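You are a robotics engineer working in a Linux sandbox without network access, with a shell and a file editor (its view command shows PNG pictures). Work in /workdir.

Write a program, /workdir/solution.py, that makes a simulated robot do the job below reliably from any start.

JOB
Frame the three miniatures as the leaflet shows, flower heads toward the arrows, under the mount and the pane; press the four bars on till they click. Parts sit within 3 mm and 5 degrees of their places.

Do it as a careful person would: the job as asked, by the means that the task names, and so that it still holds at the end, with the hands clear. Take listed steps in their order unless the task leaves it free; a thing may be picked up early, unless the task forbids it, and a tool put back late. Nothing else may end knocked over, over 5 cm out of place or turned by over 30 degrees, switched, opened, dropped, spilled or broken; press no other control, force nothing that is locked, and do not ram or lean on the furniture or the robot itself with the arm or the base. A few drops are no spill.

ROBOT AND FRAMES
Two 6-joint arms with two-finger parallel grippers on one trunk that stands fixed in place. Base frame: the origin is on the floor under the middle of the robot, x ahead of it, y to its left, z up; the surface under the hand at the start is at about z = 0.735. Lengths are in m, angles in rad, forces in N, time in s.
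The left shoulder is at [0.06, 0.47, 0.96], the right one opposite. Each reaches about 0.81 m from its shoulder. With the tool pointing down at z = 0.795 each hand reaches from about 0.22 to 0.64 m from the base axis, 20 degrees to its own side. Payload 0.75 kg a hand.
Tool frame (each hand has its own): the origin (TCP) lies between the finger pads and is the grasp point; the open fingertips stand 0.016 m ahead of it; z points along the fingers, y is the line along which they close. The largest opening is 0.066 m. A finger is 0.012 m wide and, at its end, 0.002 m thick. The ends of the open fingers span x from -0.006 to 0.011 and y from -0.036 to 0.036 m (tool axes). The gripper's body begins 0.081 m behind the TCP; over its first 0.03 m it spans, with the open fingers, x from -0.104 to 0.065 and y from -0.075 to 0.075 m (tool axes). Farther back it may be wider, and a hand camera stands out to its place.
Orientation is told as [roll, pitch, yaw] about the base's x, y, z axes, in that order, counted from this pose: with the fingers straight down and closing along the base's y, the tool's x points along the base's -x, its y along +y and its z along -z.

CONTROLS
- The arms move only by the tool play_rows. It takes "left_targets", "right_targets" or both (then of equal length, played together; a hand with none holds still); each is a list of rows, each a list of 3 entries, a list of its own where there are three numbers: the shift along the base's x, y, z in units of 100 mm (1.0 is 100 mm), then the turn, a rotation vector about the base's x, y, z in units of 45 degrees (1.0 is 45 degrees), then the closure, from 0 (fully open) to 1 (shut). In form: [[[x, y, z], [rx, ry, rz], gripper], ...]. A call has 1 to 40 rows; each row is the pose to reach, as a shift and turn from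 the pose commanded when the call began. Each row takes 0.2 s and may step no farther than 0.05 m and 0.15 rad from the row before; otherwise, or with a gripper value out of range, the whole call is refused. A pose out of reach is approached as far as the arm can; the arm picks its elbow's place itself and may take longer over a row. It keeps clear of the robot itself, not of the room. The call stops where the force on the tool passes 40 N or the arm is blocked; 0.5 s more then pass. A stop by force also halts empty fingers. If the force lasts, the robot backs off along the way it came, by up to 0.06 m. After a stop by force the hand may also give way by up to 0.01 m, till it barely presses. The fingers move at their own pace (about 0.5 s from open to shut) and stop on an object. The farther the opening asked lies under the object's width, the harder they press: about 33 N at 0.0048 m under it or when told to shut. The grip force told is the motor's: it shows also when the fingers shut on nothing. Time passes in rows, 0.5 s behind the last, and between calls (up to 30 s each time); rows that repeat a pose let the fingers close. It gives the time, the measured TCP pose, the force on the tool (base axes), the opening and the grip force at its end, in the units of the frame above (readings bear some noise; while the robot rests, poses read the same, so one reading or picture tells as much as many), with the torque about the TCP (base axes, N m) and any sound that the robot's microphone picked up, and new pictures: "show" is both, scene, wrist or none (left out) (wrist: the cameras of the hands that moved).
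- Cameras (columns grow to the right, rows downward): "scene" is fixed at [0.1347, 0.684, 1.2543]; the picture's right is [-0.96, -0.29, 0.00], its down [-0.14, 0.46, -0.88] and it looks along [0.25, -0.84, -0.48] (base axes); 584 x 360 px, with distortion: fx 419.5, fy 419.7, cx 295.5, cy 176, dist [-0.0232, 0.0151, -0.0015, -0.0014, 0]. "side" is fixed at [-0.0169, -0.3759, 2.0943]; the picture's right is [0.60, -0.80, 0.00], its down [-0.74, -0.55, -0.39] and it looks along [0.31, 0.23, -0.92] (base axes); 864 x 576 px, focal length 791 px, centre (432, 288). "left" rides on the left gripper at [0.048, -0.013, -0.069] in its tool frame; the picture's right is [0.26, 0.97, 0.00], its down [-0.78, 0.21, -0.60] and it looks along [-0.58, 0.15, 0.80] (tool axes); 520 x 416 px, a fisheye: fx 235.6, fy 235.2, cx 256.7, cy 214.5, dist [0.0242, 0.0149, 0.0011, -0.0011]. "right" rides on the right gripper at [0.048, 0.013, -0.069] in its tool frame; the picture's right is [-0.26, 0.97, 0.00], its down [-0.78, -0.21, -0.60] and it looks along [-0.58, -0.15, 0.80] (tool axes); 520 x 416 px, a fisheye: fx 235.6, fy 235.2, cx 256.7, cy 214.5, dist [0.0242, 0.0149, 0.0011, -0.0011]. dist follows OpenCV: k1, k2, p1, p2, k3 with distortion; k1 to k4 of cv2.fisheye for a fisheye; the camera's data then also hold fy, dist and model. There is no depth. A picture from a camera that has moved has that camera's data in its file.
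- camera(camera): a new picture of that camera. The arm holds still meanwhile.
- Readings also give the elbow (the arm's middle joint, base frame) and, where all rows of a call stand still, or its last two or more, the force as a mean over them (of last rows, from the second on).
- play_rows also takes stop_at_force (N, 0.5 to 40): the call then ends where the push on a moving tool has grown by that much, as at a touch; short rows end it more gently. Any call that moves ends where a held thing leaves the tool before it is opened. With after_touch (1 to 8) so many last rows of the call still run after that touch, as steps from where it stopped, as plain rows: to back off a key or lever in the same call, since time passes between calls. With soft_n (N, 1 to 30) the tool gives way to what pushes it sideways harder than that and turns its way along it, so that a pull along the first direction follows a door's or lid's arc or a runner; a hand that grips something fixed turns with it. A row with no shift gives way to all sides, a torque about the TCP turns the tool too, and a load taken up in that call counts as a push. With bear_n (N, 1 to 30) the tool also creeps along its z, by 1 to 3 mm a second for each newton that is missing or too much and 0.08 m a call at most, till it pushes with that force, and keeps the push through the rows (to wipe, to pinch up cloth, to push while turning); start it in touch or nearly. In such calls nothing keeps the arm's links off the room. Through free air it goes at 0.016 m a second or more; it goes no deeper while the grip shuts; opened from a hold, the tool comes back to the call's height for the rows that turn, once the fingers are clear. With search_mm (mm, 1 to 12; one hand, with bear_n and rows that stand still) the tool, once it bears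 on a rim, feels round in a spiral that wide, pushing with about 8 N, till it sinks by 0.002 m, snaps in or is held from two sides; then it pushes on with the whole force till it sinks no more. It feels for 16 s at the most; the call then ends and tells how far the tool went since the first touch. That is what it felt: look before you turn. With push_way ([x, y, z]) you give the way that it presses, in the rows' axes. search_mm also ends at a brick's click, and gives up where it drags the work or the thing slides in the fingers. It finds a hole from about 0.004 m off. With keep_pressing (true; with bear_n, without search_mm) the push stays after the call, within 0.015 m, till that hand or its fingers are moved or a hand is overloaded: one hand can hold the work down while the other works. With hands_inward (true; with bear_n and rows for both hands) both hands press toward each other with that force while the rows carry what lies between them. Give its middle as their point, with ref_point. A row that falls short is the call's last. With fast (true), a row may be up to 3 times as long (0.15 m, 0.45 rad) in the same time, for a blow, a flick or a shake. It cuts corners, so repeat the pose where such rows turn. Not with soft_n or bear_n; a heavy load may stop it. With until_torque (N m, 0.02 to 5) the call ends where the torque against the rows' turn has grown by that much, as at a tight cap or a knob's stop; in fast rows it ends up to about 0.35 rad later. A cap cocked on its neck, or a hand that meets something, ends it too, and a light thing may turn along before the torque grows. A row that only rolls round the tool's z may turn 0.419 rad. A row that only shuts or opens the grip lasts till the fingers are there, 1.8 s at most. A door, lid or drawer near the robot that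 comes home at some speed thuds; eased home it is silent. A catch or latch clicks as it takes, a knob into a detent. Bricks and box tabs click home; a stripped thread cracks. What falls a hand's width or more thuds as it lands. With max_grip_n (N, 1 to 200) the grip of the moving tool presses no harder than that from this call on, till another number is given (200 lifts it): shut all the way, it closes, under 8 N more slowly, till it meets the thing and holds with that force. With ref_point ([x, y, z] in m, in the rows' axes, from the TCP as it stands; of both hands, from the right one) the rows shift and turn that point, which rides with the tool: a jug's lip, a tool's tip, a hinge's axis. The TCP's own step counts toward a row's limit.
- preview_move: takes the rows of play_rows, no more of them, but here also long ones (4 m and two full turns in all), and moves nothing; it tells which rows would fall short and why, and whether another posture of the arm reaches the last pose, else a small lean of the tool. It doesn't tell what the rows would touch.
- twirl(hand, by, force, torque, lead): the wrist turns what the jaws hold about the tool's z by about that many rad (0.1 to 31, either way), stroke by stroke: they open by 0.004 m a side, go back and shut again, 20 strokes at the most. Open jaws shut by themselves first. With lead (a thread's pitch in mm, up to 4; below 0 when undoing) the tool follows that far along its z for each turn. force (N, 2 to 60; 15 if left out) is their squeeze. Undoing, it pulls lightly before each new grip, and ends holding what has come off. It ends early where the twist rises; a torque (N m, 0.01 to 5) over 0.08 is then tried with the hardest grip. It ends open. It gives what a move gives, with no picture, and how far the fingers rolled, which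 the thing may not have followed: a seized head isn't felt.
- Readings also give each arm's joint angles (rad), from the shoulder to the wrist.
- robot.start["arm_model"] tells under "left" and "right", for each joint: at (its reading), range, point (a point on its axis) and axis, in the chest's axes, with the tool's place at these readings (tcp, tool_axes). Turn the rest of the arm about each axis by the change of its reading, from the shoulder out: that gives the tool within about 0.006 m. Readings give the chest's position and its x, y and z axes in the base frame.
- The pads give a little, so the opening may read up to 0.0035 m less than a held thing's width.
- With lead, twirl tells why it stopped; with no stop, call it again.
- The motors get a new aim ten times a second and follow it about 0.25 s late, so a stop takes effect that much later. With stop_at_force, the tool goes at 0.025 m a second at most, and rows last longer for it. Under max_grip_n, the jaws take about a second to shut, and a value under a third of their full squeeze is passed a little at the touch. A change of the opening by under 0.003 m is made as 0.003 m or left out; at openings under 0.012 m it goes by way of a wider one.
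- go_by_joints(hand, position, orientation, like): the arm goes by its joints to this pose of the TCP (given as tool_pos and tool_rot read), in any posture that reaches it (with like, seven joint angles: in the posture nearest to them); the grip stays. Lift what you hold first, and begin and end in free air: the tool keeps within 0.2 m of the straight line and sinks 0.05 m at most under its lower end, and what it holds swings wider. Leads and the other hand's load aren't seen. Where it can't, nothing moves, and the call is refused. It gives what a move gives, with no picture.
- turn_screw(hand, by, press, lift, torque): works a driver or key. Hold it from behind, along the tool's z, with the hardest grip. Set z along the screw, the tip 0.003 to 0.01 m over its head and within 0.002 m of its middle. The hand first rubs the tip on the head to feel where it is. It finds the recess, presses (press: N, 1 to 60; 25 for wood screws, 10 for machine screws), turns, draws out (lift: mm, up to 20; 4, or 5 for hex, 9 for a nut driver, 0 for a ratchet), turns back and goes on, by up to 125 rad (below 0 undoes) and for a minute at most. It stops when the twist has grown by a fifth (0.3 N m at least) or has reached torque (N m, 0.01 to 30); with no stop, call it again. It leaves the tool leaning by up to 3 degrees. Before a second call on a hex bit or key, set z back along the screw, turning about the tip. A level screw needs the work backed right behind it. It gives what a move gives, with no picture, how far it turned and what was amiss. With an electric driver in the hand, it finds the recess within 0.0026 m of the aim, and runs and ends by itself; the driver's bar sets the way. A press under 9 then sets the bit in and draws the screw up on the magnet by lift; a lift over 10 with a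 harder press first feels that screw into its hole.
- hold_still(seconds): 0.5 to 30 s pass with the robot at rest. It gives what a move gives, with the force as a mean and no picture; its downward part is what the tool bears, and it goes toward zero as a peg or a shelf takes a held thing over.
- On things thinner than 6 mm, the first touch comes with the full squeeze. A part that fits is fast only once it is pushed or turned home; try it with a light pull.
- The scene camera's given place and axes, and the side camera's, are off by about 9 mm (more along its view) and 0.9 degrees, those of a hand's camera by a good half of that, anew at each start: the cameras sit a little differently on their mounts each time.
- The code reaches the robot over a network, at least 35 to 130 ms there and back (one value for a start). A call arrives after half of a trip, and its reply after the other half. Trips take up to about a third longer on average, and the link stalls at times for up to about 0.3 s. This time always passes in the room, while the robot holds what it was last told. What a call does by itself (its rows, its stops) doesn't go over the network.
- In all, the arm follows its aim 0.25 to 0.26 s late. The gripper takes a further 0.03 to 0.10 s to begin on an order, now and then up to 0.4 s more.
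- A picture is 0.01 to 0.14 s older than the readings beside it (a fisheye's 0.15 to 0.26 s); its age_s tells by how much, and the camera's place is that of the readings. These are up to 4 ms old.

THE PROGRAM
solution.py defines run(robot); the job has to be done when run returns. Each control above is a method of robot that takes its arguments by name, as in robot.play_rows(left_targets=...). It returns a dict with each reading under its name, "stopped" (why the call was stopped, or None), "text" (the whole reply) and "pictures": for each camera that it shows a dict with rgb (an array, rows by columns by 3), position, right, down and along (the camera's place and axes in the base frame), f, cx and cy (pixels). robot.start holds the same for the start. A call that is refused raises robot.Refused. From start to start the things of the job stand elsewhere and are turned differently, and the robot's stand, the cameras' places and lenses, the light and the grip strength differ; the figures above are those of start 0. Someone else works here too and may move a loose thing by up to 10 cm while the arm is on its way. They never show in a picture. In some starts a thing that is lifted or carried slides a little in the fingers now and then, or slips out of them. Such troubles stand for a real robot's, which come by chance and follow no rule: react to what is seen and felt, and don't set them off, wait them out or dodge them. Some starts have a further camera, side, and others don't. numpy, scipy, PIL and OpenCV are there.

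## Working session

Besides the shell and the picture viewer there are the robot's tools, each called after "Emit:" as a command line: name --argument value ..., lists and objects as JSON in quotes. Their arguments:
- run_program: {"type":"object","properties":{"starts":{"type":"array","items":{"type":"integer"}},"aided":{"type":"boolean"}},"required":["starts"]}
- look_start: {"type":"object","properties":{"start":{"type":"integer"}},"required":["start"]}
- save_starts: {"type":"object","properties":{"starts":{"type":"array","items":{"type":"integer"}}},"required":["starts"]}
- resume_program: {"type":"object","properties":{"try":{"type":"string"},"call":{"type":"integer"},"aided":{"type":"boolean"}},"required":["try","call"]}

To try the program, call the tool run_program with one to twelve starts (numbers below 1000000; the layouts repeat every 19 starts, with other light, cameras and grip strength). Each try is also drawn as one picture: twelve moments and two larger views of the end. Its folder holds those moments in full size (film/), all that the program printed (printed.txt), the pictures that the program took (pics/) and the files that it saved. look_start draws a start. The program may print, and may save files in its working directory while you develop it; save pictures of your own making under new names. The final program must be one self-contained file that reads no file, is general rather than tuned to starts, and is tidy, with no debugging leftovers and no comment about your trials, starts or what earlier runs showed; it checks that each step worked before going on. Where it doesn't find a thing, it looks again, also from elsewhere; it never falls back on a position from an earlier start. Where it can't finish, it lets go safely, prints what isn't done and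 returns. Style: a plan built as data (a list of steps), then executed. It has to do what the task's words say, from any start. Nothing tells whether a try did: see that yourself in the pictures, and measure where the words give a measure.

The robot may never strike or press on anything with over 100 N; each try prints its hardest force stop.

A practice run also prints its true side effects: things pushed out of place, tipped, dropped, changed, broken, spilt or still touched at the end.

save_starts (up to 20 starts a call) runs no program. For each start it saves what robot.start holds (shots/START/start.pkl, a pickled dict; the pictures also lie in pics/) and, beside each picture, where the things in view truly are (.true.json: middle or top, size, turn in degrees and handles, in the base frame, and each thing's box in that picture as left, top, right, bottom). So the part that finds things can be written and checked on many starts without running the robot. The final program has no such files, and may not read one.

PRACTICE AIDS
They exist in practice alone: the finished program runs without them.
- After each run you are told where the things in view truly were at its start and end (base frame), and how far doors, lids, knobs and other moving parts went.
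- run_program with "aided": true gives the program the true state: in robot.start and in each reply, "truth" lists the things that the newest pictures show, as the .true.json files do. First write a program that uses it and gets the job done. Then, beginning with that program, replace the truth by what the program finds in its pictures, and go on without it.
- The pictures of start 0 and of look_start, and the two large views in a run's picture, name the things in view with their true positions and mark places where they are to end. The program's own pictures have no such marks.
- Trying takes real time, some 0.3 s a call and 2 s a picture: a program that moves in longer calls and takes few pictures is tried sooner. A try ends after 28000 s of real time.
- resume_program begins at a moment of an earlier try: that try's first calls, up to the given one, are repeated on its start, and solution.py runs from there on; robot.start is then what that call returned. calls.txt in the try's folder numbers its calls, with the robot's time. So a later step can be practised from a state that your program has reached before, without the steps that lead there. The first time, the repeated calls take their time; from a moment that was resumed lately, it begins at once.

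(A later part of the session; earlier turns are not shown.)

Emit:
run_program --starts '[288,289,290,291,292,293,294,295,296,297,298,299]'

```text
start 288: the program ran to its end; ended at 728 s after 702 calls; force stops 0; side effects: none; picture: runs/051_start288/film.png
truly, at the start (base frame, m): triple picture frame middle [0.52, -0.135, 0.751], turned -90.0 degrees; pink cosmos miniature middle [0.403, 0.057, 0.749], turned -86.0 degrees; purple agapanthus miniature middle [0.392, 0.217, 0.749], turned -86.0 degrees; yellow daisy miniature middle [0.397, 0.137, 0.749], turned -86.0 degrees; green window mount middle [0.482, 0.143, 0.75], turned -86.0 degrees; clear pane middle [0.572, 0.149, 0.75], turned -86.0 degrees; long frame bar middle [0.573, -0.42, 0.747], turned -89.0 degrees; long frame bar middle [0.513, -0.42, 0.747], turned -89.0 degrees; short frame bar middle [0.613, -0.191, 0.741], turned 80.0 degrees; short frame bar middle [0.408, -0.098, 0.741], turned 149.0 degrees; board for pictures middle [0.482, 0.143, 0.742], turned -86.0 degrees; board for frame bars middle [0.489, -0.421, 0.738], turned -89.0 degrees; leaflet middle [0.722, -0.135, 0.882], turned -90.0 degrees
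truly, at the end (base frame, m): triple picture frame middle [0.519, -0.136, 0.751], turned -90.0 degrees; pink cosmos miniature middle [0.518, -0.076, 0.752], turned -90.0 degrees; purple agapanthus miniature middle [0.519, -0.136, 0.752], turned -90.0 degrees; yellow daisy miniature middle [0.519, -0.196, 0.752], turned -90.0 degrees; green window mount middle [0.518, -0.136, 0.756], turned -90.0 degrees; clear pane middle [0.519, -0.136, 0.758], turned -90.0 degrees; long frame bar middle [0.556, -0.135, 0.767], turned 90.0 degrees; long frame bar middle [0.482, -0.136, 0.767], turned -90.0 degrees; short frame bar middle [0.518, -0.034, 0.767], turned 90.0 degrees; short frame bar middle [0.52, -0.238, 0.767], turned -90.0 degrees; board for frame bars middle [0.489, -0.421, 0.738], turned -89.0 degrees
lay the second long bar in: the second long bar is not where it was
Done.

start 289: the program ran to its end; ended at 681 s after 650 calls; force stops 0; side effects: none; picture: runs/051_start289/film.png
truly, at the start (base frame, m): triple picture frame middle [0.496, -0.025, 0.751], turned -92.0 degrees; pink cosmos miniature middle [0.37, 0.168, 0.749], turned -87.0 degrees; purple agapanthus miniature middle [0.362, 0.328, 0.749], turned -87.0 degrees; yellow daisy miniature middle [0.366, 0.248, 0.749], turned -87.0 degrees; green window mount middle [0.451, 0.253, 0.75], turned -87.0 degrees; clear pane middle [0.541, 0.257, 0.75], turned -87.0 degrees; long frame bar middle [0.543, -0.378, 0.747], turned -93.0 degrees; long frame bar middle [0.477, -0.329, 0.747], turned -87.0 degrees; short frame bar middle [0.33, -0.137, 0.741], turned 35.0 degrees; short frame bar middle [0.395, -0.092, 0.741], turned 141.0 degrees; board for frame bars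 middle [0.452, -0.331, 0.738], turned -87.0 degrees; board for pictures middle [0.451, 0.253, 0.742], turned -87.0 degrees; leaflet middle [0.666, -0.045, 0.882], turned -88.0 degrees
truly, at the end (base frame, m): triple picture frame middle [0.495, -0.024, 0.751], turned -92.0 degrees; pink cosmos miniature middle [0.497, 0.037, 0.752], turned -91.0 degrees; purple agapanthus miniature middle [0.495, -0.023, 0.752], turned -91.0 degrees; yellow daisy miniature middle [0.494, -0.083, 0.752], turned -92.0 degrees; green window mount middle [0.496, -0.024, 0.756], turned -92.0 degrees; clear pane middle [0.495, -0.023, 0.758], turned -92.0 degrees; long frame bar middle [0.532, -0.025, 0.767], turned -92.0 degrees; long frame bar middle [0.458, -0.022, 0.767], turned 88.0 degrees; short frame bar middle [0.493, -0.125, 0.767], turned -92.0 degrees; short frame bar middle [0.498, 0.078, 0.767], turned 88.0 degrees; board for frame bars middle [0.452, -0.331, 0.738], turned -87.0 degrees; board for pictures middle [0.451, 0.253, 0.742], turned -87.0 degrees
lay the first long bar in: the first long bar slid in the jaws
lay the first short bar in: the first short bar slid in the jaws
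lay the second short bar in: the second short bar slid in the jaws
Done.

start 290: the program ran to its end; ended at 738 s after 658 calls; force stops 0; side effects: none; picture: runs/051_start290/film.png
truly, at the start (base frame, m): triple picture frame middle [0.412, -0.073, 0.751], turned -91.0 degrees; pink cosmos miniature middle [0.31, 0.134, 0.749], turned -94.0 degrees; purple agapanthus miniature middle [0.322, 0.293, 0.749], turned -94.0 degrees; yellow daisy miniature middle [0.316, 0.213, 0.749], turned -94.0 degrees; green window mount middle [0.401, 0.207, 0.75], turned -94.0 degrees; clear pane middle [0.491, 0.2, 0.75], turned -94.0 degrees; long frame bar middle [0.244, -0.378, 0.741], turned 89.0 degrees; long frame bar middle [0.425, -0.37, 0.747], turned -90.0 degrees; short frame bar middle [0.532, -0.37, 0.745], turned -172.0 degrees; short frame bar middle [0.364, -0.287, 0.747], turned -81.0 degrees; board for pictures middle [0.401, 0.207, 0.742], turned -94.0 degrees; leaflet middle [0.615, -0.081, 0.882], turned -89.0 degrees; board for frame bars middle [0.4, -0.37, 0.738], turned -90.0 degrees
truly, at the end (base frame, m): triple picture frame middle [0.412, -0.075, 0.751], turned -92.0 degrees; pink cosmos miniature middle [0.414, -0.015, 0.752], turned -92.0 degrees; purple agapanthus miniature middle [0.412, -0.075, 0.752], turned -91.0 degrees; yellow daisy miniature middle [0.41, -0.135, 0.752], turned -92.0 degrees; green window mount middle [0.412, -0.075, 0.756], turned -92.0 degrees; clear pane middle [0.412, -0.075, 0.758], turned -92.0 degrees; long frame bar middle [0.449, -0.076, 0.767], turned -92.0 degrees; long frame bar middle [0.375, -0.074, 0.767], turned -92.0 degrees; short frame bar middle [0.415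, 0.027, 0.767], turned 88.0 degrees; short frame bar middle [0.409, -0.177, 0.767], turned 88.0 degrees; board for frame bars middle [0.4, -0.37, 0.738], turned -90.0 degrees; board for pictures middle [0.401, 0.207, 0.742], turned -94.0 degrees
lay the second long bar in: the second long bar is not where it was
Done.

start 291: the program ran to its end; ended at 840 s after 758 calls; force stops 0; side effects: none; picture: runs/051_start291/film.png
truly, at the start (base frame, m): triple picture frame middle [0.501, -0.076, 0.751], turned -96.0 degrees; pink cosmos miniature middle [0.428, 0.127, 0.749], turned -86.0 degrees; purple agapanthus miniature middle [0.416, 0.287, 0.749], turned -86.0 degrees; yellow daisy miniature middle [0.422, 0.207, 0.749], turned -86.0 degrees; green window mount middle [0.507, 0.213, 0.75], turned -86.0 degrees; clear pane middle [0.597, 0.219, 0.75], turned -86.0 degrees; long frame bar middle [0.604, -0.431, 0.747], turned -127.0 degrees; long frame bar middle [0.508, -0.378, 0.747], turned -92.0 degrees; short frame bar middle [0.403, -0.395, 0.747], turned -131.0 degrees; short frame bar middle [0.604, -0.156, 0.741], turned 101.0 degrees; board for frame bars middle [0.483, -0.378, 0.738], turned -92.0 degrees; board for pictures middle [0.507, 0.213, 0.742], turned -86.0 degrees; leaflet middle [0.722, -0.085, 0.882], turned -90.0 degrees
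truly, at the end (base frame, m): triple picture frame middle [0.502, -0.073, 0.751], turned -95.0 degrees; pink cosmos miniature middle [0.507, -0.012, 0.752], turned -95.0 degrees; purple agapanthus miniature middle [0.502, -0.073, 0.752], turned -95.0 degrees; yellow daisy miniature middle [0.497, -0.133, 0.752], turned -95.0 degrees; green window mount middle [0.502, -0.072, 0.756], turned -95.0 degrees; clear pane middle [0.502, -0.073, 0.758], turned -95.0 degrees; long frame bar middle [0.539, -0.076, 0.767], turned -95.0 degrees; long frame bar middle [0.465, -0.069, 0.767], turned 85.0 degrees; short frame bar middle [0.511, 0.029, 0.767], turned 85.0 degrees; short frame bar middle [0.493, -0.174, 0.767], turned 85.0 degrees; board for frame bars middle [0.483, -0.378, 0.738], turned -92.0 degrees; board for pictures middle [0.507, 0.213, 0.742], turned -86.0 degrees
lay the second short bar in: the second short bar slid in the jaws
Done.

start 292: the program ran to its end; ended at 759 s after 681 calls; force stops 0; side effects: none; picture: runs/051_start292/film.png
truly, at the start (base frame, m): triple picture frame middle [0.473, 0.077, 0.751], turned -95.0 degrees; pink cosmos miniature middle [0.38, 0.283, 0.749], turned -85.0 degrees; purple agapanthus miniature middle [0.366, 0.442, 0.749], turned -85.0 degrees; yellow daisy miniature middle [0.373, 0.363, 0.749], turned -85.0 degrees; green window mount middle [0.458, 0.37, 0.75], turned -85.0 degrees; clear pane middle [0.547, 0.377, 0.75], turned -85.0 degrees; long frame bar middle [0.617, -0.18, 0.746], turned -179.0 degrees; long frame bar middle [0.475, -0.22, 0.747], turned -90.0 degrees; short frame bar middle [0.307, -0.222, 0.745], turned 113.0 degrees; short frame bar middle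 [0.324, 0.022, 0.741], turned 156.0 degrees; board for frame bars middle [0.45, -0.22, 0.738], turned -90.0 degrees; board for pictures middle [0.458, 0.37, 0.742], turned -85.0 degrees; leaflet middle [0.672, 0.065, 0.882], turned -90.0 degrees
truly, at the end (base frame, m): triple picture frame middle [0.475, 0.075, 0.751], turned -96.0 degrees; pink cosmos miniature middle [0.48, 0.134, 0.752], turned -95.0 degrees; purple agapanthus miniature middle [0.475, 0.075, 0.752], turned -95.0 degrees; yellow daisy miniature middle [0.469, 0.015, 0.752], turned -95.0 degrees; green window mount middle [0.474, 0.075, 0.756], turned 84.0 degrees; clear pane middle [0.474, 0.076, 0.758], turned -95.0 degrees; long frame bar middle [0.512, 0.071, 0.767], turned -96.0 degrees; long frame bar middle [0.438, 0.078, 0.767], turned -96.0 degrees; short frame bar middle [0.465, -0.027, 0.767], turned -95.0 degrees; short frame bar middle [0.485, 0.176, 0.767], turned -95.0 degrees; board for pictures middle [0.458, 0.37, 0.742], turned -85.0 degrees; board for frame bars middle [0.45, -0.22, 0.738], turned -90.0 degrees
Done.

start 293: the program ran to its end; ended at 888 s after 793 calls; force stops 0; side effects: none; picture: runs/051_start293/film.png
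truly, at the start (base frame, m): triple picture frame middle [0.395, 0.066, 0.751], turned -88.0 degrees; pink cosmos miniature middle [0.308, 0.275, 0.749], turned -85.0 degrees; purple agapanthus miniature middle [0.293, 0.435, 0.749], turned -85.0 degrees; yellow daisy miniature middle [0.301, 0.355, 0.749], turned -85.0 degrees; green window mount middle [0.385, 0.363, 0.75], turned -85.0 degrees; clear pane middle [0.475, 0.371, 0.75], turned -85.0 degrees; long frame bar middle [0.248, -0.218, 0.741], turned 92.0 degrees; long frame bar middle [0.425, -0.22, 0.747], turned -90.0 degrees; short frame bar middle [0.48, -0.104, 0.747], turned -123.0 degrees; short frame bar middle [0.498, -0.198, 0.747], turned 100.0 degrees; board for frame bars middle [0.4, -0.22, 0.738], turned -90.0 degrees; board for pictures middle [0.385, 0.363, 0.742], turned -85.0 degrees; leaflet middle [0.622, 0.065, 0.882], turned -90.0 degrees
truly, at the end (base frame, m): triple picture frame middle [0.4, 0.063, 0.751], turned -87.0 degrees; pink cosmos miniature middle [0.397, 0.123, 0.752], turned -87.0 degrees; purple agapanthus miniature middle [0.4, 0.063, 0.752], turned -87.0 degrees; yellow daisy miniature middle [0.402, 0.003, 0.752], turned -87.0 degrees; green window mount middle [0.4, 0.063, 0.756], turned 93.0 degrees; clear pane middle [0.4, 0.063, 0.758], turned -87.0 degrees; long frame bar middle [0.363, 0.061, 0.767], turned -87.0 degrees; long frame bar middle [0.437, 0.065, 0.767], turned -87.0 degrees; short frame bar middle [0.405, -0.039, 0.767], turned -87.0 degrees; short frame bar middle [0.395, 0.165, 0.767], turned 93.0 degrees; board for pictures middle [0.385, 0.363, 0.742], turned -85.0 degrees; board for frame bars middle [0.4, -0.22, 0.738], turned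 -90.0 degrees
lay the purple miniature in: the purple miniature slipped out of the left hand
lay the first long bar in: the right hand stopped: it could not reach its goal
lay the second short bar in: the second short bar slipped out of the right hand
lay the second short bar in: the second short bar slid in the jaws
lay the second short bar in: the second short bar slid in the jaws
Done.

start 294: the program ran to its end; ended at 898 s after 772 calls; force stops 0; side effects: none; picture: runs/051_start294/film.png
truly, at the start (base frame, m): triple picture frame middle [0.344, 0.055, 0.751], turned -98.0 degrees; pink cosmos miniature middle [0.253, 0.272, 0.749], turned -90.0 degrees; purple agapanthus miniature middle [0.253, 0.432, 0.749], turned -90.0 degrees; yellow daisy miniature middle [0.253, 0.352, 0.749], turned -90.0 degrees; green window mount middle [0.338, 0.352, 0.75], turned -90.0 degrees; clear pane middle [0.428, 0.352, 0.75], turned -90.0 degrees; long frame bar middle [0.422, -0.224, 0.747], turned -86.0 degrees; long frame bar middle [0.362, -0.228, 0.747], turned -86.0 degrees; short frame bar middle [0.461, 0.045, 0.741], turned 67.0 degrees; short frame bar middle [0.225, -0.227, 0.747], turned 125.0 degrees; board for pictures middle [0.338, 0.352, 0.742], turned -90.0 degrees; leaflet middle [0.57, 0.058, 0.882], turned -90.0 degrees; board for frame bars middle [0.337, -0.23, 0.738], turned -86.0 degrees
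truly, at the end (base frame, m): triple picture frame middle [0.346, 0.056, 0.751], turned -98.0 degrees; pink cosmos miniature middle [0.354, 0.115, 0.752], turned -98.0 degrees; purple agapanthus miniature middle [0.345, 0.056, 0.752], turned -98.0 degrees; yellow daisy miniature middle [0.338, -0.004, 0.752], turned -98.0 degrees; green window mount middle [0.346, 0.055, 0.756], turned -98.0 degrees; clear pane middle [0.346, 0.055, 0.758], turned 83.0 degrees; long frame bar middle [0.382, 0.051, 0.767], turned -98.0 degrees; long frame bar middle [0.309, 0.06, 0.767], turned -97.0 degrees; short frame bar middle [0.359, 0.157, 0.767], turned 83.0 degrees; short frame bar middle [0.332, -0.046, 0.767], turned -98.0 degrees; board for pictures middle [0.338, 0.352, 0.742], turned -90.0 degrees; board for frame bars middle [0.337, -0.23, 0.738], turned -86.0 degrees
lay the yellow miniature in: the yellow miniature slipped out of the left hand
lay the pane in: the pane slipped out of the left hand
lay the first short bar in: the first short bar slid in the jaws
Done.

start 295: the program ran to its end; ended at 981 s after 783 calls; force stops 0; side effects: none; picture: runs/051_start295/film.png
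truly, at the start (base frame, m): triple picture frame middle [0.361, 0.064, 0.751], turned -94.0 degrees; pink cosmos miniature middle [0.23, 0.281, 0.749], turned -96.0 degrees; purple agapanthus miniature middle [0.247, 0.44, 0.749], turned -96.0 degrees; yellow daisy miniature middle [0.239, 0.36, 0.749], turned -96.0 degrees; green window mount middle [0.323, 0.352, 0.75], turned -96.0 degrees; clear pane middle [0.413, 0.342, 0.75], turned -96.0 degrees; long frame bar middle [0.52, -0.287, 0.745], turned -63.0 degrees; long frame bar middle [0.374, -0.238, 0.747], turned -88.0 degrees; short frame bar middle [0.459, 0.014, 0.741], turned -16.0 degrees; short frame bar middle [0.322, -0.175, 0.747], turned -33.0 degrees; leaflet middle [0.559, 0.083, 0.882], turned -90.0 degrees; board for pictures middle [0.323, 0.352, 0.742], turned -96.0 degrees; board for frame bars middle [0.349, -0.239, 0.738], turned -88.0 degrees
truly, at the end (base frame, m): triple picture frame middle [0.363, 0.064, 0.751], turned -95.0 degrees; pink cosmos miniature middle [0.368, 0.125, 0.752], turned -95.0 degrees; purple agapanthus miniature middle [0.362, 0.064, 0.752], turned -95.0 degrees; yellow daisy miniature middle [0.357, 0.005, 0.752], turned -95.0 degrees; green window mount middle [0.363, 0.064, 0.756], turned -95.0 degrees; clear pane middle [0.363, 0.064, 0.758], turned -95.0 degrees; long frame bar middle [0.4, 0.061, 0.767], turned 85.0 degrees; long frame bar middle [0.326, 0.067, 0.767], turned 85.0 degrees; short frame bar middle [0.372, 0.166, 0.767], turned 84.0 degrees; short frame bar middle [0.354, -0.038, 0.767], turned 85.0 degrees; board for pictures middle [0.323, 0.352, 0.742], turned -96.0 degrees; board for frame bars middle [0.349, -0.239, 0.738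], turned -88.0 degrees
lay the purple miniature in: the purple miniature slipped out of the left hand
lay the yellow miniature in: the yellow miniature slipped out of the left hand
lay the first long bar in: the first long bar slid in the jaws
lay the second long bar in: the right hand has no clear way to its goal
lay the second long bar in: the right hand has no clear way to its goal
lay the second long bar in: the right hand has no clear way to its goal
lay the second long bar in: the right hand has no clear way to its goal
lay the second long bar in: the right hand has no clear way to its goal
lay the second long bar in: the second long bar is not where it was
lay the first short bar in: the first short bar slid in the jaws
Done.

start 296: the program ran to its end; ended at 977 s after 829 calls; force stops 0; side effects: none; picture: runs/051_start296/film.png
truly, at the start (base frame, m): triple picture frame middle [0.491, -0.13, 0.751], turned -107.0 degrees; pink cosmos miniature middle [0.425, 0.075, 0.749], turned -89.0 degrees; purple agapanthus miniature middle [0.422, 0.235, 0.749], turned -89.0 degrees; yellow daisy miniature middle [0.424, 0.155, 0.749], turned -89.0 degrees; green window mount middle [0.509, 0.156, 0.75], turned -89.0 degrees; clear pane middle [0.599, 0.158, 0.75], turned -89.0 degrees; long frame bar middle [0.54, -0.487, 0.747], turned 90.0 degrees; long frame bar middle [0.503, -0.422, 0.747], turned -93.0 degrees; short frame bar middle [0.442, -0.491, 0.747], turned -137.0 degrees; short frame bar middle [0.36, -0.315, 0.747], turned -126.0 degrees; board for frame bars middle [0.478, -0.421, 0.738], turned -93.0 degrees; board for pictures middle [0.509, 0.156, 0.742], turned -89.0 degrees; leaflet middle [0.716, -0.11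, 0.882], turned -90.0 degrees
truly, at the end (base frame, m): triple picture frame middle [0.555, -0.146, 0.751], turned -109.0 degrees; pink cosmos miniature middle [0.574, -0.089, 0.752], turned -109.0 degrees; purple agapanthus miniature middle [0.555, -0.146, 0.752], turned -109.0 degrees; yellow daisy miniature middle [0.536, -0.203, 0.752], turned -109.0 degrees; green window mount middle [0.556, -0.146, 0.756], turned -109.0 degrees; clear pane middle [0.555, -0.145, 0.758], turned -109.0 degrees; long frame bar middle [0.59, -0.158, 0.767], turned -109.0 degrees; long frame bar middle [0.52, -0.134, 0.767], turned 71.0 degrees; short frame bar middle [0.422, -0.39, 0.747], turned -138.0 degrees; short frame bar middle [0.523, -0.242, 0.767], turned -109.0 degrees; board for frame bars middle [0.478, -0.403, 0.738], turned -93.0 degrees; board for pictures middle [0.509, 0.156, 0.742], turned -89.0 degrees
lay the pink miniature in: the frame is not where it was
lay the pink miniature in: the pink miniature slid in the jaws
lay the yellow miniature in: the yellow miniature slid in the jaws
lay the yellow miniature in: the yellow miniature slid in the jaws
lay the second short bar in: the second short bar cannot be got at where it seemed to lie
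lay the second short bar in: the second short bar cannot be got at where it seemed to lie
lay the second short bar in: the second short bar cannot be got at where it seemed to lie
lay the second short bar in: the second short bar cannot be got at where it seemed to lie
lay the second short bar in: the second short bar cannot be got at where it seemed to lie
lay the second short bar in: the second short bar cannot be got at where it seemed to lie
lay the second short bar in: the second short bar cannot be got at where it seemed to lie
lay the second short bar in: the second short bar cannot be got at where it seemed to lie
free what cannot be taken up: the second short bar was drawn aside
lay the second short bar in: the second short bar cannot be got at where it seemed to lie
lay the second short bar in: the second short bar cannot be got at where it seemed to lie
lay the second short bar in: the second short bar cannot be got at where it seemed to lie
free what cannot be taken up: the second short bar was drawn aside
lay the second short bar in: the second short bar cannot be got at where it seemed to lie
lay the second short bar in: the second short bar cannot be got at where it seemed to lie
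lay the second short bar in: the second short bar cannot be got at where it seemed to lie
free what cannot be taken up: the second short bar was drawn aside
lay the second short bar in: the second short bar cannot be got at where it seemed to lie
lay the second short bar in: the second short bar cannot be got at where it seemed to lie
lay the second short bar in: the second short bar cannot be got at where it seemed to lie
free what cannot be taken up: the second short bar was drawn aside
lay the second short bar in: the second short bar cannot be got at where it seemed to lie
Not done: lay the second short bar in; press the second short bar on

start 297: the program ran to its end; ended at 736 s after 712 calls; force stops 0; side effects: none; picture: runs/051_start297/film.png
truly, at the start (base frame, m): triple picture frame middle [0.445, -0.088, 0.751], turned -82.0 degrees; pink cosmos miniature middle [0.331, 0.122, 0.749], turned -87.0 degrees; purple agapanthus miniature middle [0.323, 0.281, 0.749], turned -87.0 degrees; yellow daisy miniature middle [0.327, 0.201, 0.749], turned -87.0 degrees; green window mount middle [0.412, 0.206, 0.75], turned -87.0 degrees; clear pane middle [0.501, 0.21, 0.75], turned -87.0 degrees; long frame bar middle [0.535, -0.439, 0.746], turned -172.0 degrees; long frame bar middle [0.395, -0.396, 0.747], turned -92.0 degrees; short frame bar middle [0.292, -0.054, 0.741], turned -27.0 degrees; short frame bar middle [0.321, -0.448, 0.747], turned -47.0 degrees; board for pictures middle [0.412, 0.206, 0.742], turned -87.0 degrees; leaflet middle [0.622, -0.085, 0.882], turned -90.0 degrees; board for frame bars middle [0.37, -0.395, 0.738], turned -92.0 degrees
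truly, at the end (base frame, m): triple picture frame middle [0.446, -0.085, 0.751], turned -83.0 degrees; pink cosmos miniature middle [0.439, -0.026, 0.752], turned -82.0 degrees; purple agapanthus miniature middle [0.446, -0.084, 0.752], turned -83.0 degrees; yellow daisy miniature middle [0.454, -0.144, 0.752], turned -82.0 degrees; green window mount middle [0.447, -0.084, 0.756], turned -82.0 degrees; clear pane middle [0.446, -0.085, 0.758], turned -83.0 degrees; long frame bar middle [0.483, -0.08, 0.767], turned -83.0 degrees; long frame bar middle [0.41, -0.09, 0.767], turned -83.0 degrees; short frame bar middle [0.46, -0.186, 0.767], turned -83.0 degrees; short frame bar middle [0.433, 0.016, 0.767], turned 97.0 degrees; board for frame bars middle [0.37, -0.395, 0.738], turned -92.0 degrees; board for pictures middle [0.412, 0.206, 0.742], turned -87.0 degrees
lay the first short bar in: the first short bar slid in the jaws
lay the first short bar in: the first short bar slid in the jaws
lay the first short bar in: the first short bar slid in the jaws
Done.

start 298: the program ran to its end; ended at 740 s after 736 calls; force stops 0; side effects: none; picture: runs/051_start298/film.png
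truly, at the start (base frame, m): triple picture frame middle [0.464, -0.032, 0.751], turned -88.0 degrees; pink cosmos miniature middle [0.378, 0.164, 0.749], turned -81.0 degrees; purple agapanthus miniature middle [0.353, 0.322, 0.749], turned -81.0 degrees; yellow daisy miniature middle [0.365, 0.243, 0.749], turned -81.0 degrees; green window mount middle [0.449, 0.256, 0.75], turned -81.0 degrees; clear pane middle [0.538, 0.27, 0.75], turned -81.0 degrees; long frame bar middle [0.558, -0.257, 0.747], turned -87.0 degrees; long frame bar middle [0.471, -0.307, 0.747], turned -89.0 degrees; short frame bar middle [0.305, -0.121, 0.741], turned -96.0 degrees; short frame bar middle [0.28, -0.268, 0.741], turned 21.0 degrees; board for pictures middle [0.449, 0.256, 0.742], turned -81.0 degrees; board for frame bars middle [0.446, -0.307, 0.738], turned -89.0 degrees; leaflet middle [0.672, -0.035, 0.882], turned -90.0 degrees
truly, at the end (base frame, m): triple picture frame middle [0.464, -0.028, 0.751], turned -88.0 degrees; pink cosmos miniature middle [0.462, 0.032, 0.752], turned -88.0 degrees; purple agapanthus miniature middle [0.465, -0.028, 0.752], turned -88.0 degrees; yellow daisy miniature middle [0.466, -0.089, 0.752], turned -88.0 degrees; green window mount middle [0.464, -0.028, 0.756], turned -88.0 degrees; clear pane middle [0.465, -0.028, 0.758], turned -88.0 degrees; long frame bar middle [0.427, -0.03, 0.767], turned -88.0 degrees; long frame bar middle [0.501, -0.027, 0.767], turned 92.0 degrees; short frame bar middle [0.468, -0.13, 0.767], turned 91.0 degrees; short frame bar middle [0.46, 0.074, 0.767], turned -88.0 degrees; board for frame bars middle [0.446, -0.307, 0.738], turned -89.0 degrees; board for pictures middle [0.449, 0.256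, 0.742], turned -81.0 degrees
Done.

start 299: the program ran to its end; ended at 645 s after 551 calls; force stops 0; side effects: none; picture: runs/051_start299/film.png
truly, at the start (base frame, m): triple picture frame middle [0.47, 0.065, 0.751], turned -90.0 degrees; pink cosmos miniature middle [0.366, 0.282, 0.749], turned -93.0 degrees; purple agapanthus miniature middle [0.374, 0.442, 0.749], turned -93.0 degrees; yellow daisy miniature middle [0.37, 0.362, 0.749], turned -93.0 degrees; green window mount middle [0.455, 0.358, 0.75], turned -93.0 degrees; clear pane middle [0.545, 0.353, 0.75], turned -93.0 degrees; long frame bar middle [0.303, -0.261, 0.745], turned -78.0 degrees; long frame bar middle [0.475, -0.22, 0.747], turned -90.0 degrees; short frame bar middle [0.356, 0.108, 0.741], turned 73.0 degrees; short frame bar middle [0.338, 0.017, 0.741], turned -135.0 degrees; board for pictures middle [0.455, 0.358, 0.742], turned -93.0 degrees; board for frame bars middle [0.45, -0.22, 0.738], turned -90.0 degrees
truly, at the end (base frame, m): triple picture frame middle [0.472, 0.062, 0.751], turned -91.0 degrees; pink cosmos miniature middle [0.472, 0.123, 0.752], turned -91.0 degrees; purple agapanthus miniature middle [0.472, 0.062, 0.752], turned -90.0 degrees; yellow daisy miniature middle [0.471, 0.002, 0.752], turned -91.0 degrees; green window mount middle [0.471, 0.063, 0.756], turned 90.0 degrees; clear pane middle [0.472, 0.062, 0.758], turned -91.0 degrees; long frame bar middle [0.509, 0.062, 0.767], turned -91.0 degrees; long frame bar middle [0.435, 0.063, 0.767], turned -91.0 degrees; short frame bar middle [0.473, 0.164, 0.767], turned 90.0 degrees; short frame bar middle [0.471, -0.04, 0.767], turned 89.0 degrees; board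 for pictures middle [0.455, 0.358, 0.742], turned -93.0 degrees; board for frame bars middle [0.45, -0.22, 0.738], turned -90.0 degrees
Done.
```

```bash
cd /workdir; cmp solution.py w/final_051.py && echo same; cmp solution.py runs/051_start296/solution.py && echo same296; ls runs/051_start296/pics | tail -30; tail -5 runs/051_start296/calls.txt | cut -c1-200; cat src/h_plan.py
```

```text
same
same296
803_right.json
803_right.png
806_right.json
806_right.png
829_right.json
829_right.png
831_right.json
831_right.png
833_right.json
833_right.png
835_right.json
835_right.png
837_right.json
837_right.png
839_right.json
839_right.png
841_right.json
841_right.png
843_right.json
843_right.png
845_right.json
845_right.png
869_right.json
869_right.png
871_right.json
871_right.png
873_right.json
873_right.png
875_right.json
875_right.png
825 971.9 s play_rows
826 971.9 s camera
827 973.0 s hold_still
828 973.0 s camera
829 976.5 s play_rows
# ---------------------------------------------------------------- choosing hands, grips and resting places

LEG_COST = 10.0
TOUCH_OPENING = 4 * MM


class Trouble(Exception):
    """Something did not go as meant; the step may be tried again."""


@dataclass
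class Leg:
    """One carry of a part: by which hand, in which grip, and to which pose on which thing."""
    hand: Hand
    grip: np.ndarray
    support: Thing
    place: np.ndarray

    def target(self):
        return self.support.now() @ self.place

    def over(self, part, height):
        """The tool's pose that holds the part so high above its target."""
        return raised(self.target(), height) @ inv(part.pose)

    def slid(self, part):
        """Whether the held part has left this grip."""
        slide = six_of(pose(-FINGERTIPS) @ part.pose @ self.grip @ pose(FINGERTIPS))
        return norm(slide[:3]) > 2.5 * MM or norm(slide[3:]) > 5 * DEG

    def check_grip(self, part):
        if self.slid(part):
            raise Trouble(f"the {part.name} slid in the jaws")


def strain(hand, wrists):
    """A cost for how far the arm has to stretch; endless beyond its reach."""
    reach = norm(wrists - hand.chain.shoulder, axis=-1)
    return np.where(reach > LONGEST_REACH, np.inf, (np.maximum(reach - 0.52, 0) / 0.03) ** 2)


def hindrance(tools, opening, things):
    """A cost for how near the gripper comes to the things; endless where it would run into them.

    The fingertips, whose height is watched closely, may come a little nearer to what is beneath them.
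    """
    fingers, body = gripper_points(opening)
    grace = np.outer(np.interp(FINGERTIPS[2] - fingers[:, 2], (3 * MM, 9 * MM), (2 * MM, 0.5 * MM)), Z_AXIS)
    by_fingers = distances(carry_all(tools, fingers) + grace, things).min(-1)
    by_body = distances(carry_all(tools, body), things).min(-1)
    cost = np.interp(by_fingers / MM, (-3, 0, 0.8, 2, 3), (170, 14, 4, 1, 0))
    cost += (np.maximum(20 * MM - by_body, 0) / (6 * MM)) ** 2
    return np.where((by_fingers < -3 * MM) | (by_body < 8 * MM), np.inf, cost)


def mistrust(hand, tools):
    """A cost for poses like those where this hand was in trouble."""
    cost = np.zeros(len(tools))
    for tool in hand.shunned:
        near = (abs(tools[:, :2, 3] - tool[:2, 3]) < (0.03, 0.1)).all(1)
        cost += 6 * near * np.exp(-(norm(tools[:, :3, :3] - tool[:3, :3], axis=(1, 2)) / 0.25) ** 2)
    return cost


def free_places(scene, kit, part, margin=6 * MM, uneven=0):
    """The places on a board, or on the table between the things, that have room for a part."""
    others, cell = scene.besides(part, kit.table, kit.trunk), 5 * MM
    grid = lattice(np.arange(0.1, 0.8, cell), np.arange(-0.7, 0.7, cell), [TABLE])[:, :, 0]
    level = np.where(distances(grid + 3 * MM * Z_AXIS, others) < 2 * MM, 6 * MM, 0)
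    level[(distances(grid + 14 * MM * Z_AXIS, others) < 7 * MM) | (scene.inside(grid) < cell)] = np.nan
    places = np.array([flat(x, y, TABLE, yaw) for x, y, yaw in itertools.product(
        np.arange(0.26, 0.6, 0.02), np.arange(-0.5, 0.51, 0.02), np.arange(8) * np.pi / 4)])
    footprint = lattice(*(np.linspace(-half, half, int(half / cell) + 2) for half in part.shape.size[:2] + margin), [0])
    cells = np.rint((carry_all(places, footprint.reshape(-1, 3)) - grid[0, 0]) / cell).astype(int)
    heights = level[cells[..., 0], cells[..., 1]]
    return [(kit.table, inv(kit.table.now()) @ raised(place, height.max()))
            for place, height in zip(places, heights) if np.ptp(height) <= uneven]


def resting_places(scene, kit, part):
    """Where a part can be put down and taken anew: on the free stands and, but for a sheet, on level places."""
    others = [other for other in kit.parts if other in scene.besides(part)]
    boards = [board for board in kit.boards if board in scene.things and len(board.shape.boxes) > 1]
    stands = [(board, stand) for board, stand in itertools.product(boards, part.stands)
              if distances(carry(board.now() @ stand, part.shape.points), others).min() > 4 * MM]
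    return stands if isinstance(part, Sheet) else stands + free_places(scene, kit, part)


def come_to_rest(shape, at, things):
    """The pose in which a stiff sheet lies on some level things, about in a given place and turn."""
    level = flat(*at[:2, 3], TABLE, yaw_of(at))
    ground = lattice(*(np.linspace(-half, half, int(half / (2 * MM))) for half in shape.size[:2]), [0.0]).reshape(-1, 3)
    for thing in things:
        local, boxes = carry(inv(thing.now()) @ level, ground * (1, 1, 0))[:, None], thing.shape.boxes
        over = ((local > boxes[:, 0]) & (local < boxes[:, 1]))[..., :2].all(2)
        ground[:, 2] = np.maximum(ground[:, 2], ((boxes[:, 1] - local)[..., 2] * over).max(1))
    planes = ConvexHull(np.vstack([ground, -0.01 * Z_AXIS])).equations
    plane = max(planes[planes[:, 2] > 0.5], key=lambda plane: plane[3] / plane[2])
    return level @ pose(-plane[3] / plane[2] * Z_AXIS, turn(np.cross(Z_AXIS, plane[:3])))


def likeliest_rest(pane, sights, spot, things):
    """The pose of the pane, lying on the things about a spot, that agrees best with some pictures, and how well.

    Its long edges count most, so the best pose is tried again at other places along its length.
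    """
    steps, yaws = lattice(*[np.arange(-2, 3)] * 3).reshape(-1, 3), np.arange(-180, 0, 2.5) * DEG

    def polished(at):
        for size in (3, 2, 1.2, 0.6):
            moves = np.array([flat(u * MM, v * MM, 0, yaw * 0.7 * DEG) for u, v, yaw in size * steps])
            poses = come_to_rest(pane.shape, at, things) @ moves
            shares = np.mean([view.tinting(pane.shape, inv(camera) @ poses) for view, camera in sights], 0)
            at = poses[shares.argmax()]
        return at, shares.max()

    def best(starts):
        return max(map(polished, starts), key=lambda rest: rest[1], default=(np.eye(4), 0))

    at, share = best(at for (view, camera), height in itertools.product(sights, (11 * MM, 26 * MM)) for at
                     in view.scan(pane.shape, camera, flat(0, 0, TABLE + height), yaws, spot - 0.14, spot + 0.14, 4))
    return best(at @ flat(u * MM, 0, 0) for u in range(-40, 41, 10) if share)


def cheapest_chain(cost, awkward, final):
    """The cheapest chain of up to three legs from place 0 to a final place, given a cost for each place and hold.

    Gives its cost and its legs as (from, hold, to).
    """
    to_go, choices = np.where(final, 0, np.inf), []
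    for _ in range(3):
        onward = cost + to_go[:, None]
        totals = cost + onward.min(0) + awkward + LEG_COST
        choices.append((totals.argmin(1), onward.argmin(0)))
        to_go = np.where(final, 0, totals.min(1))
    place, chain = 0, []
    for holds, ends in reversed(choices):
        if not final[place]:
            chain.append((place, holds[place], ends[holds[place]]))
            place = chain[-1][2]
    return to_go[0], chain


def effort(hands, tools, opening, things):
    """For each hand, a cost for taking each of the tool's poses."""
    by_hand = [strain(hand, hand.chain.wrist(tools)) + mistrust(hand, tools) for hand in hands]
    return hindrance(tools, opening, things) + by_hand


def route(scene, part, goals, rests=()):
    """The cost and the first leg of the easiest way to one of the goals, by way of resting places if need be."""
    places, hands, others = [(part, np.eye(4)), *goals, *rests], scene.hands, scene.besides(part)
    poses = np.array([support.now() @ place for support, place in places])
    final = np.isin(np.arange(len(places)), 1 + np.arange(len(goals)))
    grips, awkward = leaning_grips(part.holds())
    held = part.holder in hands
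    if held:
        grips, awkward = np.vstack([grips, [inv(part.pose)]]), np.r_[awkward, 3]
    cost = np.stack([strain(hand, carry_all(poses, hand.chain.wrist(grips))) for hand in hands], 1)
    if held:
        cost[0], rolls = np.inf, np.zeros(cost.shape[1:])
        cost[0, hands.index(part.holder), -1] = -3
    else:
        rolled = np.array([effort(hands, poses[0] @ part.rolled(grips, roll), part.opening, others)
                           + (roll / (4 * DEG)) ** 2 for roll in part.rolls])
        cost[0], rolls = rolled.min(0), np.take(part.rolls, rolled.argmin(0))
        cost[0] += part.astray * (grips[:, 0, 3] / (12 * MM)) ** 2
    weighed, tried = {0}, {(0, side, len(grips) - 1) for side in (0, 1) if held}

    def grip_at(place, side, grip):
        return part.rolled(grips[grip], rolls[side, grip] * (place == 0))

    while True:
        total, chain = cheapest_chain(cost.reshape(len(places), -1), np.tile(awkward, len(hands)), final)
        if np.isinf(total):
            return total, None
        stops = [(place, *divmod(hold, len(grips))) for start, hold, end in chain for place in (start, end)]
        unweighed = {stop[0] for stop in stops} - weighed
        if unweighed:
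            for place in unweighed:
                cost[place] = effort(hands, poses[place] @ grips, part.opening, others)
            weighed |= unweighed
        elif tried.issuperset(stops):
            return total, Leg(hands[stops[0][1]], grip_at(*stops[0]), *places[stops[1][0]])
        else:
            for stop in set(stops) - tried:
                if not hands[stop[1]].can_take(poses[stop[0]] @ grip_at(*stop), part.opening):
                    cost[stop] = np.inf
            tried.update(stops)


def tipped(upset, grip):
    """The lowest pose over a level place from which a part in this grip falls over, and how far it drops from there."""
    fingers, body = gripper_points(upset.opening)
    options = []
    for vector in upset.tips:
        tip = pose(axes=turn(vector)) @ pose(-upset.shape.hull.mean(0))
        lowest = carry(tip, upset.shape.hull)[:, 2].min()
        lift = max(MM - lowest, 3 * MM - carry(tip @ grip, fingers)[:, 2].min(),
                   13 * MM - carry(tip @ grip, body)[:, 2].min())
        options.append((raised(tip, lift), lift + lowest))
    return min(options, key=lambda option: option[1])


def tipping_pose(scene, kit, upset):
    """Where the hand that holds a part best lets it fall over: low, with room, and where it can be taken up again."""
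    hand, grip, lifts = upset.holder, inv(upset.pose), np.array([0, 10, 20, 30]) * MM
    tool, tools, costs = tipped(upset, grip)[0] @ grip, [], []
    for margin, uneven, cost in ((30 * MM, 0, 0), (16 * MM, 0, 3), (16 * MM, 7 * MM, 6), (6 * MM, 7 * MM, 12)):
        for support, place in free_places(scene, kit, upset, margin, uneven):
            at = support.now() @ place
            far = min(strain(each, at[:3, 3] + 0.2 * Z_AXIS).clip(0, 8) for each in scene.hands)
            near_edge = (max(0.12 - scene.inside(at[:3, 3]), 0) / 0.02) ** 2
            tools += [raised(at @ tool, lift) for lift in lifts]
            costs += [cost + far + near_edge + (lift / (8 * MM)) ** 2 for lift in lifts]
    tools = np.reshape(tools, (-1, 4, 4))
    choices = by_ease([hand], [tools, raised(tools, 0.05)], upset.opening, scene.besides(upset), costs)
    for _, column in itertools.islice(choices, 200):
        if flight(hand, raised(tools[column], 0.01)):
            return tools[column]
    raise Trouble(f"there is no place to turn the {upset.name} over")


def touching(point, axes):
    """The tool's pose with the lowest edge of its shut fingertips at a point."""
    return pose(point - axes @ (FINGERTIPS + X_AXIS * np.clip(-40 * MM * axes[2, 0], -5 * MM, 5 * MM)), axes)


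def by_ease(hands, tools, opening, things, awkward):
    """The hands that can take all poses of a column of the tool's poses, each with that column, the easiest first."""
    cost = np.max([effort(hands, row, opening, things) for row in tools], 0) + awkward
    for side, hand in enumerate(hands):
        away = tools[0] - hand.now()
        cost[side] += 0.3 * norm(away[:, :3, :3], axis=(1, 2)) + 3 * norm(away[:, :3, 3], axis=1)
    for side, column in zip(*np.unravel_index(np.argsort(cost, None), cost.shape)):
        if cost[side, column] < np.inf and all(hands[side].can_take(row[column], opening) for row in tools):
            yield hands[side], column


def easiest(*choice):
    for hand, column in by_ease(*choice):
        return hand, column
    raise Trouble("no hand gets there")


def toucher(scene, points):
    """The hand, and the tool's axes, that suit best to push down on some points with the shut fingertips."""
    turns = np.array(list(itertools.product(np.arange(12) * 30 * DEG, LEANS[LEANS >= 0])))
    axes = np.array([leaning_down(*angles) for angles in turns])
    tools = np.array([[raised(touching(point, each), 5 * MM) for each in axes] for point in points])
    hand, column = easiest(scene.hands, tools, TOUCH_OPENING, scene.things, (turns[:, 1] / (12 * DEG)) ** 2)
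    return hand, axes[column]


def raker(scene, part, top):
    """The way, the hand and the tool's axes to draw a part along the table: clear of the things and off the edge."""
    others = [thing for thing in scene.besides(part) if len(thing.shape.points)]
    outline = carry(part.now(), part.shape.points) * (1, 1, 0) + (TABLE + 10 * MM) * Z_AXIS

    def merit(way):
        room = np.mean([distances(outline + shift * way, others) for shift in (0.01, 0.025, 0.04)])
        far = min(strain(hand, top + 0.04 * way + (-0.06, 0, 0.2)).clip(0, 8) for hand in scene.hands)
        return room + 0.3 * min(scene.inside(top + 0.04 * way), 0.05) - far * MM

    for way in sorted((turn(Z_AXIS * yaw) @ X_AXIS for yaw in np.arange(16) * np.pi / 8), key=merit, reverse=True):
        with suppress(Trouble):
            return way, *toucher(scene, [top, top + 0.04 * way])
    raise Trouble(f"no hand gets to the {part.name}")
```

View /workdir/runs/051_start296/film.png

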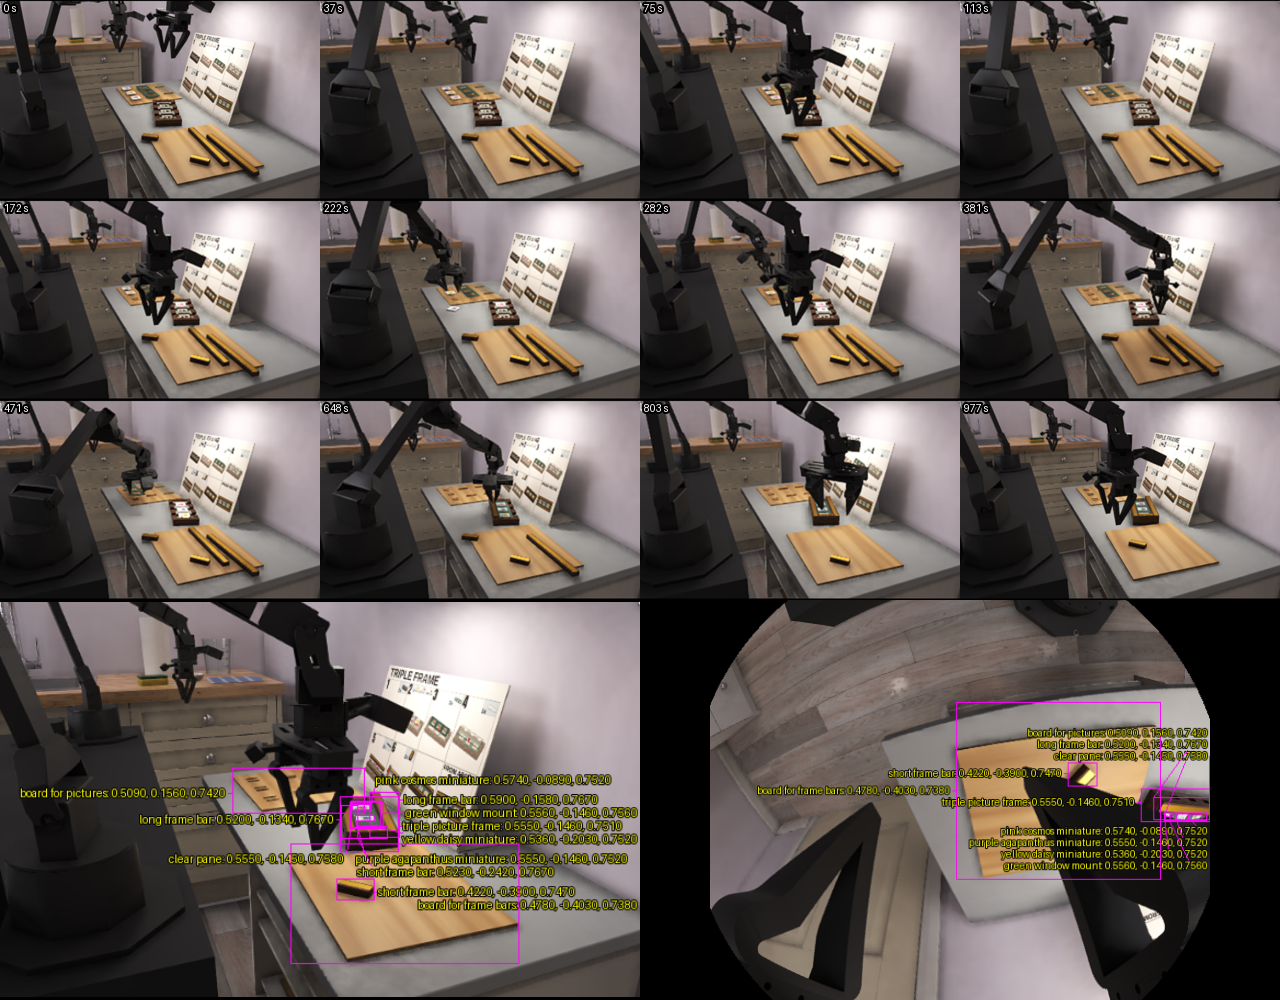

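```bash
cd /workdir; cat w/dev.py w/rp.py w/lp.py; grep -ln "overreach\|route(" w/*.py | grep -v final; ls shots | head -30 | tr '\n' ' '; grep -n "LONGEST_REACH" src/*.py
```

```text
import sys,pickle,glob,time,json; sys.path.insert(0,'/workdir/w')
for f in sorted(glob.glob('/workdir/src/[a-y]_*.py')): exec(compile(open(f).read(),f,'exec'))
np.set_printoptions(suppress=True,precision=2,linewidth=200)
from kin import rmat,Kin,J6
def campose(d): return pose(d['position'],squared_up(np.array([d['right'],d['down'],d['along']]).T))
def draw(v,items,s=2,gamma=.7):
    im=cv2.resize((255*(v.rgb[...,::-1].clip(0,255)/255)**gamma).astype(np.uint8),None,fx=s,fy=s,interpolation=cv2.INTER_CUBIC)
    m=cv2.resize(v.clear.astype(np.uint8),None,fx=s,fy=s,interpolation=cv2.INTER_NEAREST)
    cv2.drawContours(im,cv2.findContours(m,cv2.RETR_LIST,cv2.CHAIN_APPROX_NONE)[0],-1,(255,120,0),1)
    for it in items:
        sh,at=it[:2]; hid=it[2] if len(it)>2 else ()
        idx,px,n,c,w=v.edges(sh,at,hid)
        if not len(idx): continue
        o,st=v.steps(px,n,c,2,1.0); ok=((np.abs(o)<.7)&(st>0)).any(1)
        for p,k in zip(px,ok): cv2.circle(im,tuple(np.rint(((p+.5)*s-.5)*16).astype(int)),16 if s>1.5 else 8,(0,255,0) if k else (0,0,255),-1,cv2.LINE_AA,4)
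    return im
def sheet(ims,out,cols=3):
    ims=list(ims)
    while len(ims)%cols and len(ims)>cols: ims.append(ims[0]*0)
    cv2.imwrite(out,np.vstack([np.hstack(ims[k:k+cols]) for k in range(0,len(ims),cols)]))
def toolpose(r,h): return pose(r[h+'_tool_pos'],rmat(r[h+'_tool_rot']))
def lenses(st):
    o={}
    for h in('left','right'):
        o[h]=Lens(st['pictures'][h],toolpose(st,h)); assert o[h].calibrate(st['pictures'][h]['rgb'],st[h+'_grip_width'])
    return o
exec(open('/workdir/w/dev.py').read())
from PIL import Image
class End(Exception): pass
class Replay:
    """Plays back the pictures of a run; moves land where the next picture of that hand was taken."""
    class Refused(Exception): pass
    def __init__(s,run,S):
        s.start=pickle.load(open(f'/workdir/shots/{S}/start.pkl','rb'))
        s.files=[f for f in sorted(glob.glob(f'/workdir/runs/{run}_start{S}/pics/*.png')) if '/000_' not in f]
        calls=[l.split()[-1] for l in open(f'/workdir/runs/{run}_start{S}/calls.txt')]; s.held=[calls[k-1]=='hold_still' for k,c in enumerate(calls) if c=='camera']; assert len(s.held)==len(s.files)
        s.k=0; s.rep={k:v for k,v in s.start.items() if k!='pictures'}; s.rep.update(stopped=None,text='')
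        s.nom={h:inv(toolpose(s.start,h))@campose(s.start['pictures'][h]) for h in('left','right')}
        s.ch={h:Chain(s.start,h) for h in s.nom}
        for h in s.nom:
            s.start['pictures'][h]['rgb']=np.array(Image.open(f'/workdir/runs/{run}_start{S}/pics/000_{h}.png').convert('RGB'))
    def set(s,h,tool):
        q=s.ch[h].inverse(tool,s.ch[h].posture(tool)); a=np.zeros(7); a[JOINTS]=q
        s.rep=dict(s.rep); s.rep[h+'_tool_pos']=list(tool[:3,3]); s.rep[h+'_tool_rot']=list(Rotation.from_matrix(tool[:3,:3]@POINTING_DOWN).as_euler('xyz')); s.rep[h+'_joint angles']=list(a)
    def pic(s,f):
        d=json.load(open(f[:-3]+'json')); d['rgb']=np.array(Image.open(f).convert('RGB')); return d
def attach(W,R,verbose=True):
    def go(hand,path,free=True):
        R.set(hand.side,hand.chain.forward(path[-1])[0]); R.rep[hand.side+'_grip_width']=FULL_OPENING*(1-hand.arm.closure)-1e-4; hand.arm.take(R.rep); hand.arm.aim=hand.arm.read
    W.go=go
    def picture(hand):
        if R.k>=len(R.files): raise End
        f=R.files[R.k]; R.k+=1; d=R.pic(f)
        while R.k<len(R.files) and R.held[R.k]:
            f=R.files[R.k]; R.k+=1; d=R.pic(f)
        tool=campose(d)@inv(R.nom[hand.side]); off=gap(hand.arm.read,tool)
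        if verbose: print('pic',f.split('/')[-1],hand.side,'off %.0fmm %.0fdeg'%(norm(off[:3])*1e3,norm(off[3:])/DEG))
        assert hand.side in f.split('/')[-1]
        R.set(hand.side,tool); hand.arm.take(R.rep); R.last=f
        return hand.view_of(d)
    Hand.picture=picture
def show(W):
    for t in W.scene.things: print('   ',t.name,t.now()[:3,3]*1e3,'yaw %.0f tilt %.1f'%(yaw_of(t.now())/DEG,np.arccos(t.now()[2,2])/DEG))
exec(open('/workdir/w/rp.py').read())
def load(run,S,n,W=None):
    """A Framer with the scene as it was believed at look n, its hand and view."""
    d=pickle.load(open(f'/workdir/runs/{run}_start{S}/L{n:03d}.pkl','rb'))
    R=W.hands[0].robot if W else Replay(run,S); W=W or Framer(R); K=W.kit; h=W.hands[d['side']=='right']
    R.set(h.side,d['tool']); R.rep[h.side+'_grip_width']=d['opening']; h.arm.take(R.rep); h.errors[:]=0; h.lens.mount=d['mount']; h.lens.masks={}
    h.errors[9:]=six_of(inv(h.now())@d['tool'])
    W.scene.doubt[h.slot]=W.scene.doubt[:,h.slot]=0; W.scene.doubt[h.slot,h.slot]=block_diag(np.eye(9)*1e-8,spread(.6,.25))
    every={t.name:t for t in [K.table,K.trunk,K.room_wall,K.frame,K.leaflet,*K.boards,*K.parts,*K.upsets]}
    W.scene.things=[]; K.frame.shape=frame_shape()
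    for name,(at,holder) in sorted(d['things'].items(),key=lambda kv:kv[1][1] is not None):
        t=every[name]; hold=h if holder=='hand' else every.get(holder)
        W.scene.put(t,inv(hold.now())@at if hold else at,spread(.3,.2),hold)
        if len(t.shape.points): W.scene.spanned=np.vstack([W.scene.spanned,carry(at,t.shape.hull)])
    for name,at in d['seated'].items():
        p=every[name]; p.seats=p.seats or (at,); W.scene.put(p,at,spread(.3,.2),K.frame); W.build_in(p)
    for b in K.boards:
        if b in W.scene.things and b.now()[1,3]*np.sign(np.mean([x.now()[1,3] for x in K.boards if x in W.scene.things])+0)==0: pass
    rgb=cv2.imdecode(d['rgb'],1)
    return W,h,View(h.lens,rgb,d['opening'])
w/p1.py
w/p1n.py
0 1 10 11 12 124 13 14 15 16 17 18 19 2 215 218 256 257 272 274 275 276 278 280 281 283 286 3 301 304 src/g_move.py:4:LONGEST_REACH = 0.587
src/g_move.py:78:        if room.min() > min(0.004, room[0] - MM, room[-1] - MM) and reach.max() < LONGEST_REACH + 0.012:
src/h_plan.py:39:    return np.where(reach > LONGEST_REACH, np.inf, (np.maximum(reach - 0.52, 0) / 0.03) ** 2)
```

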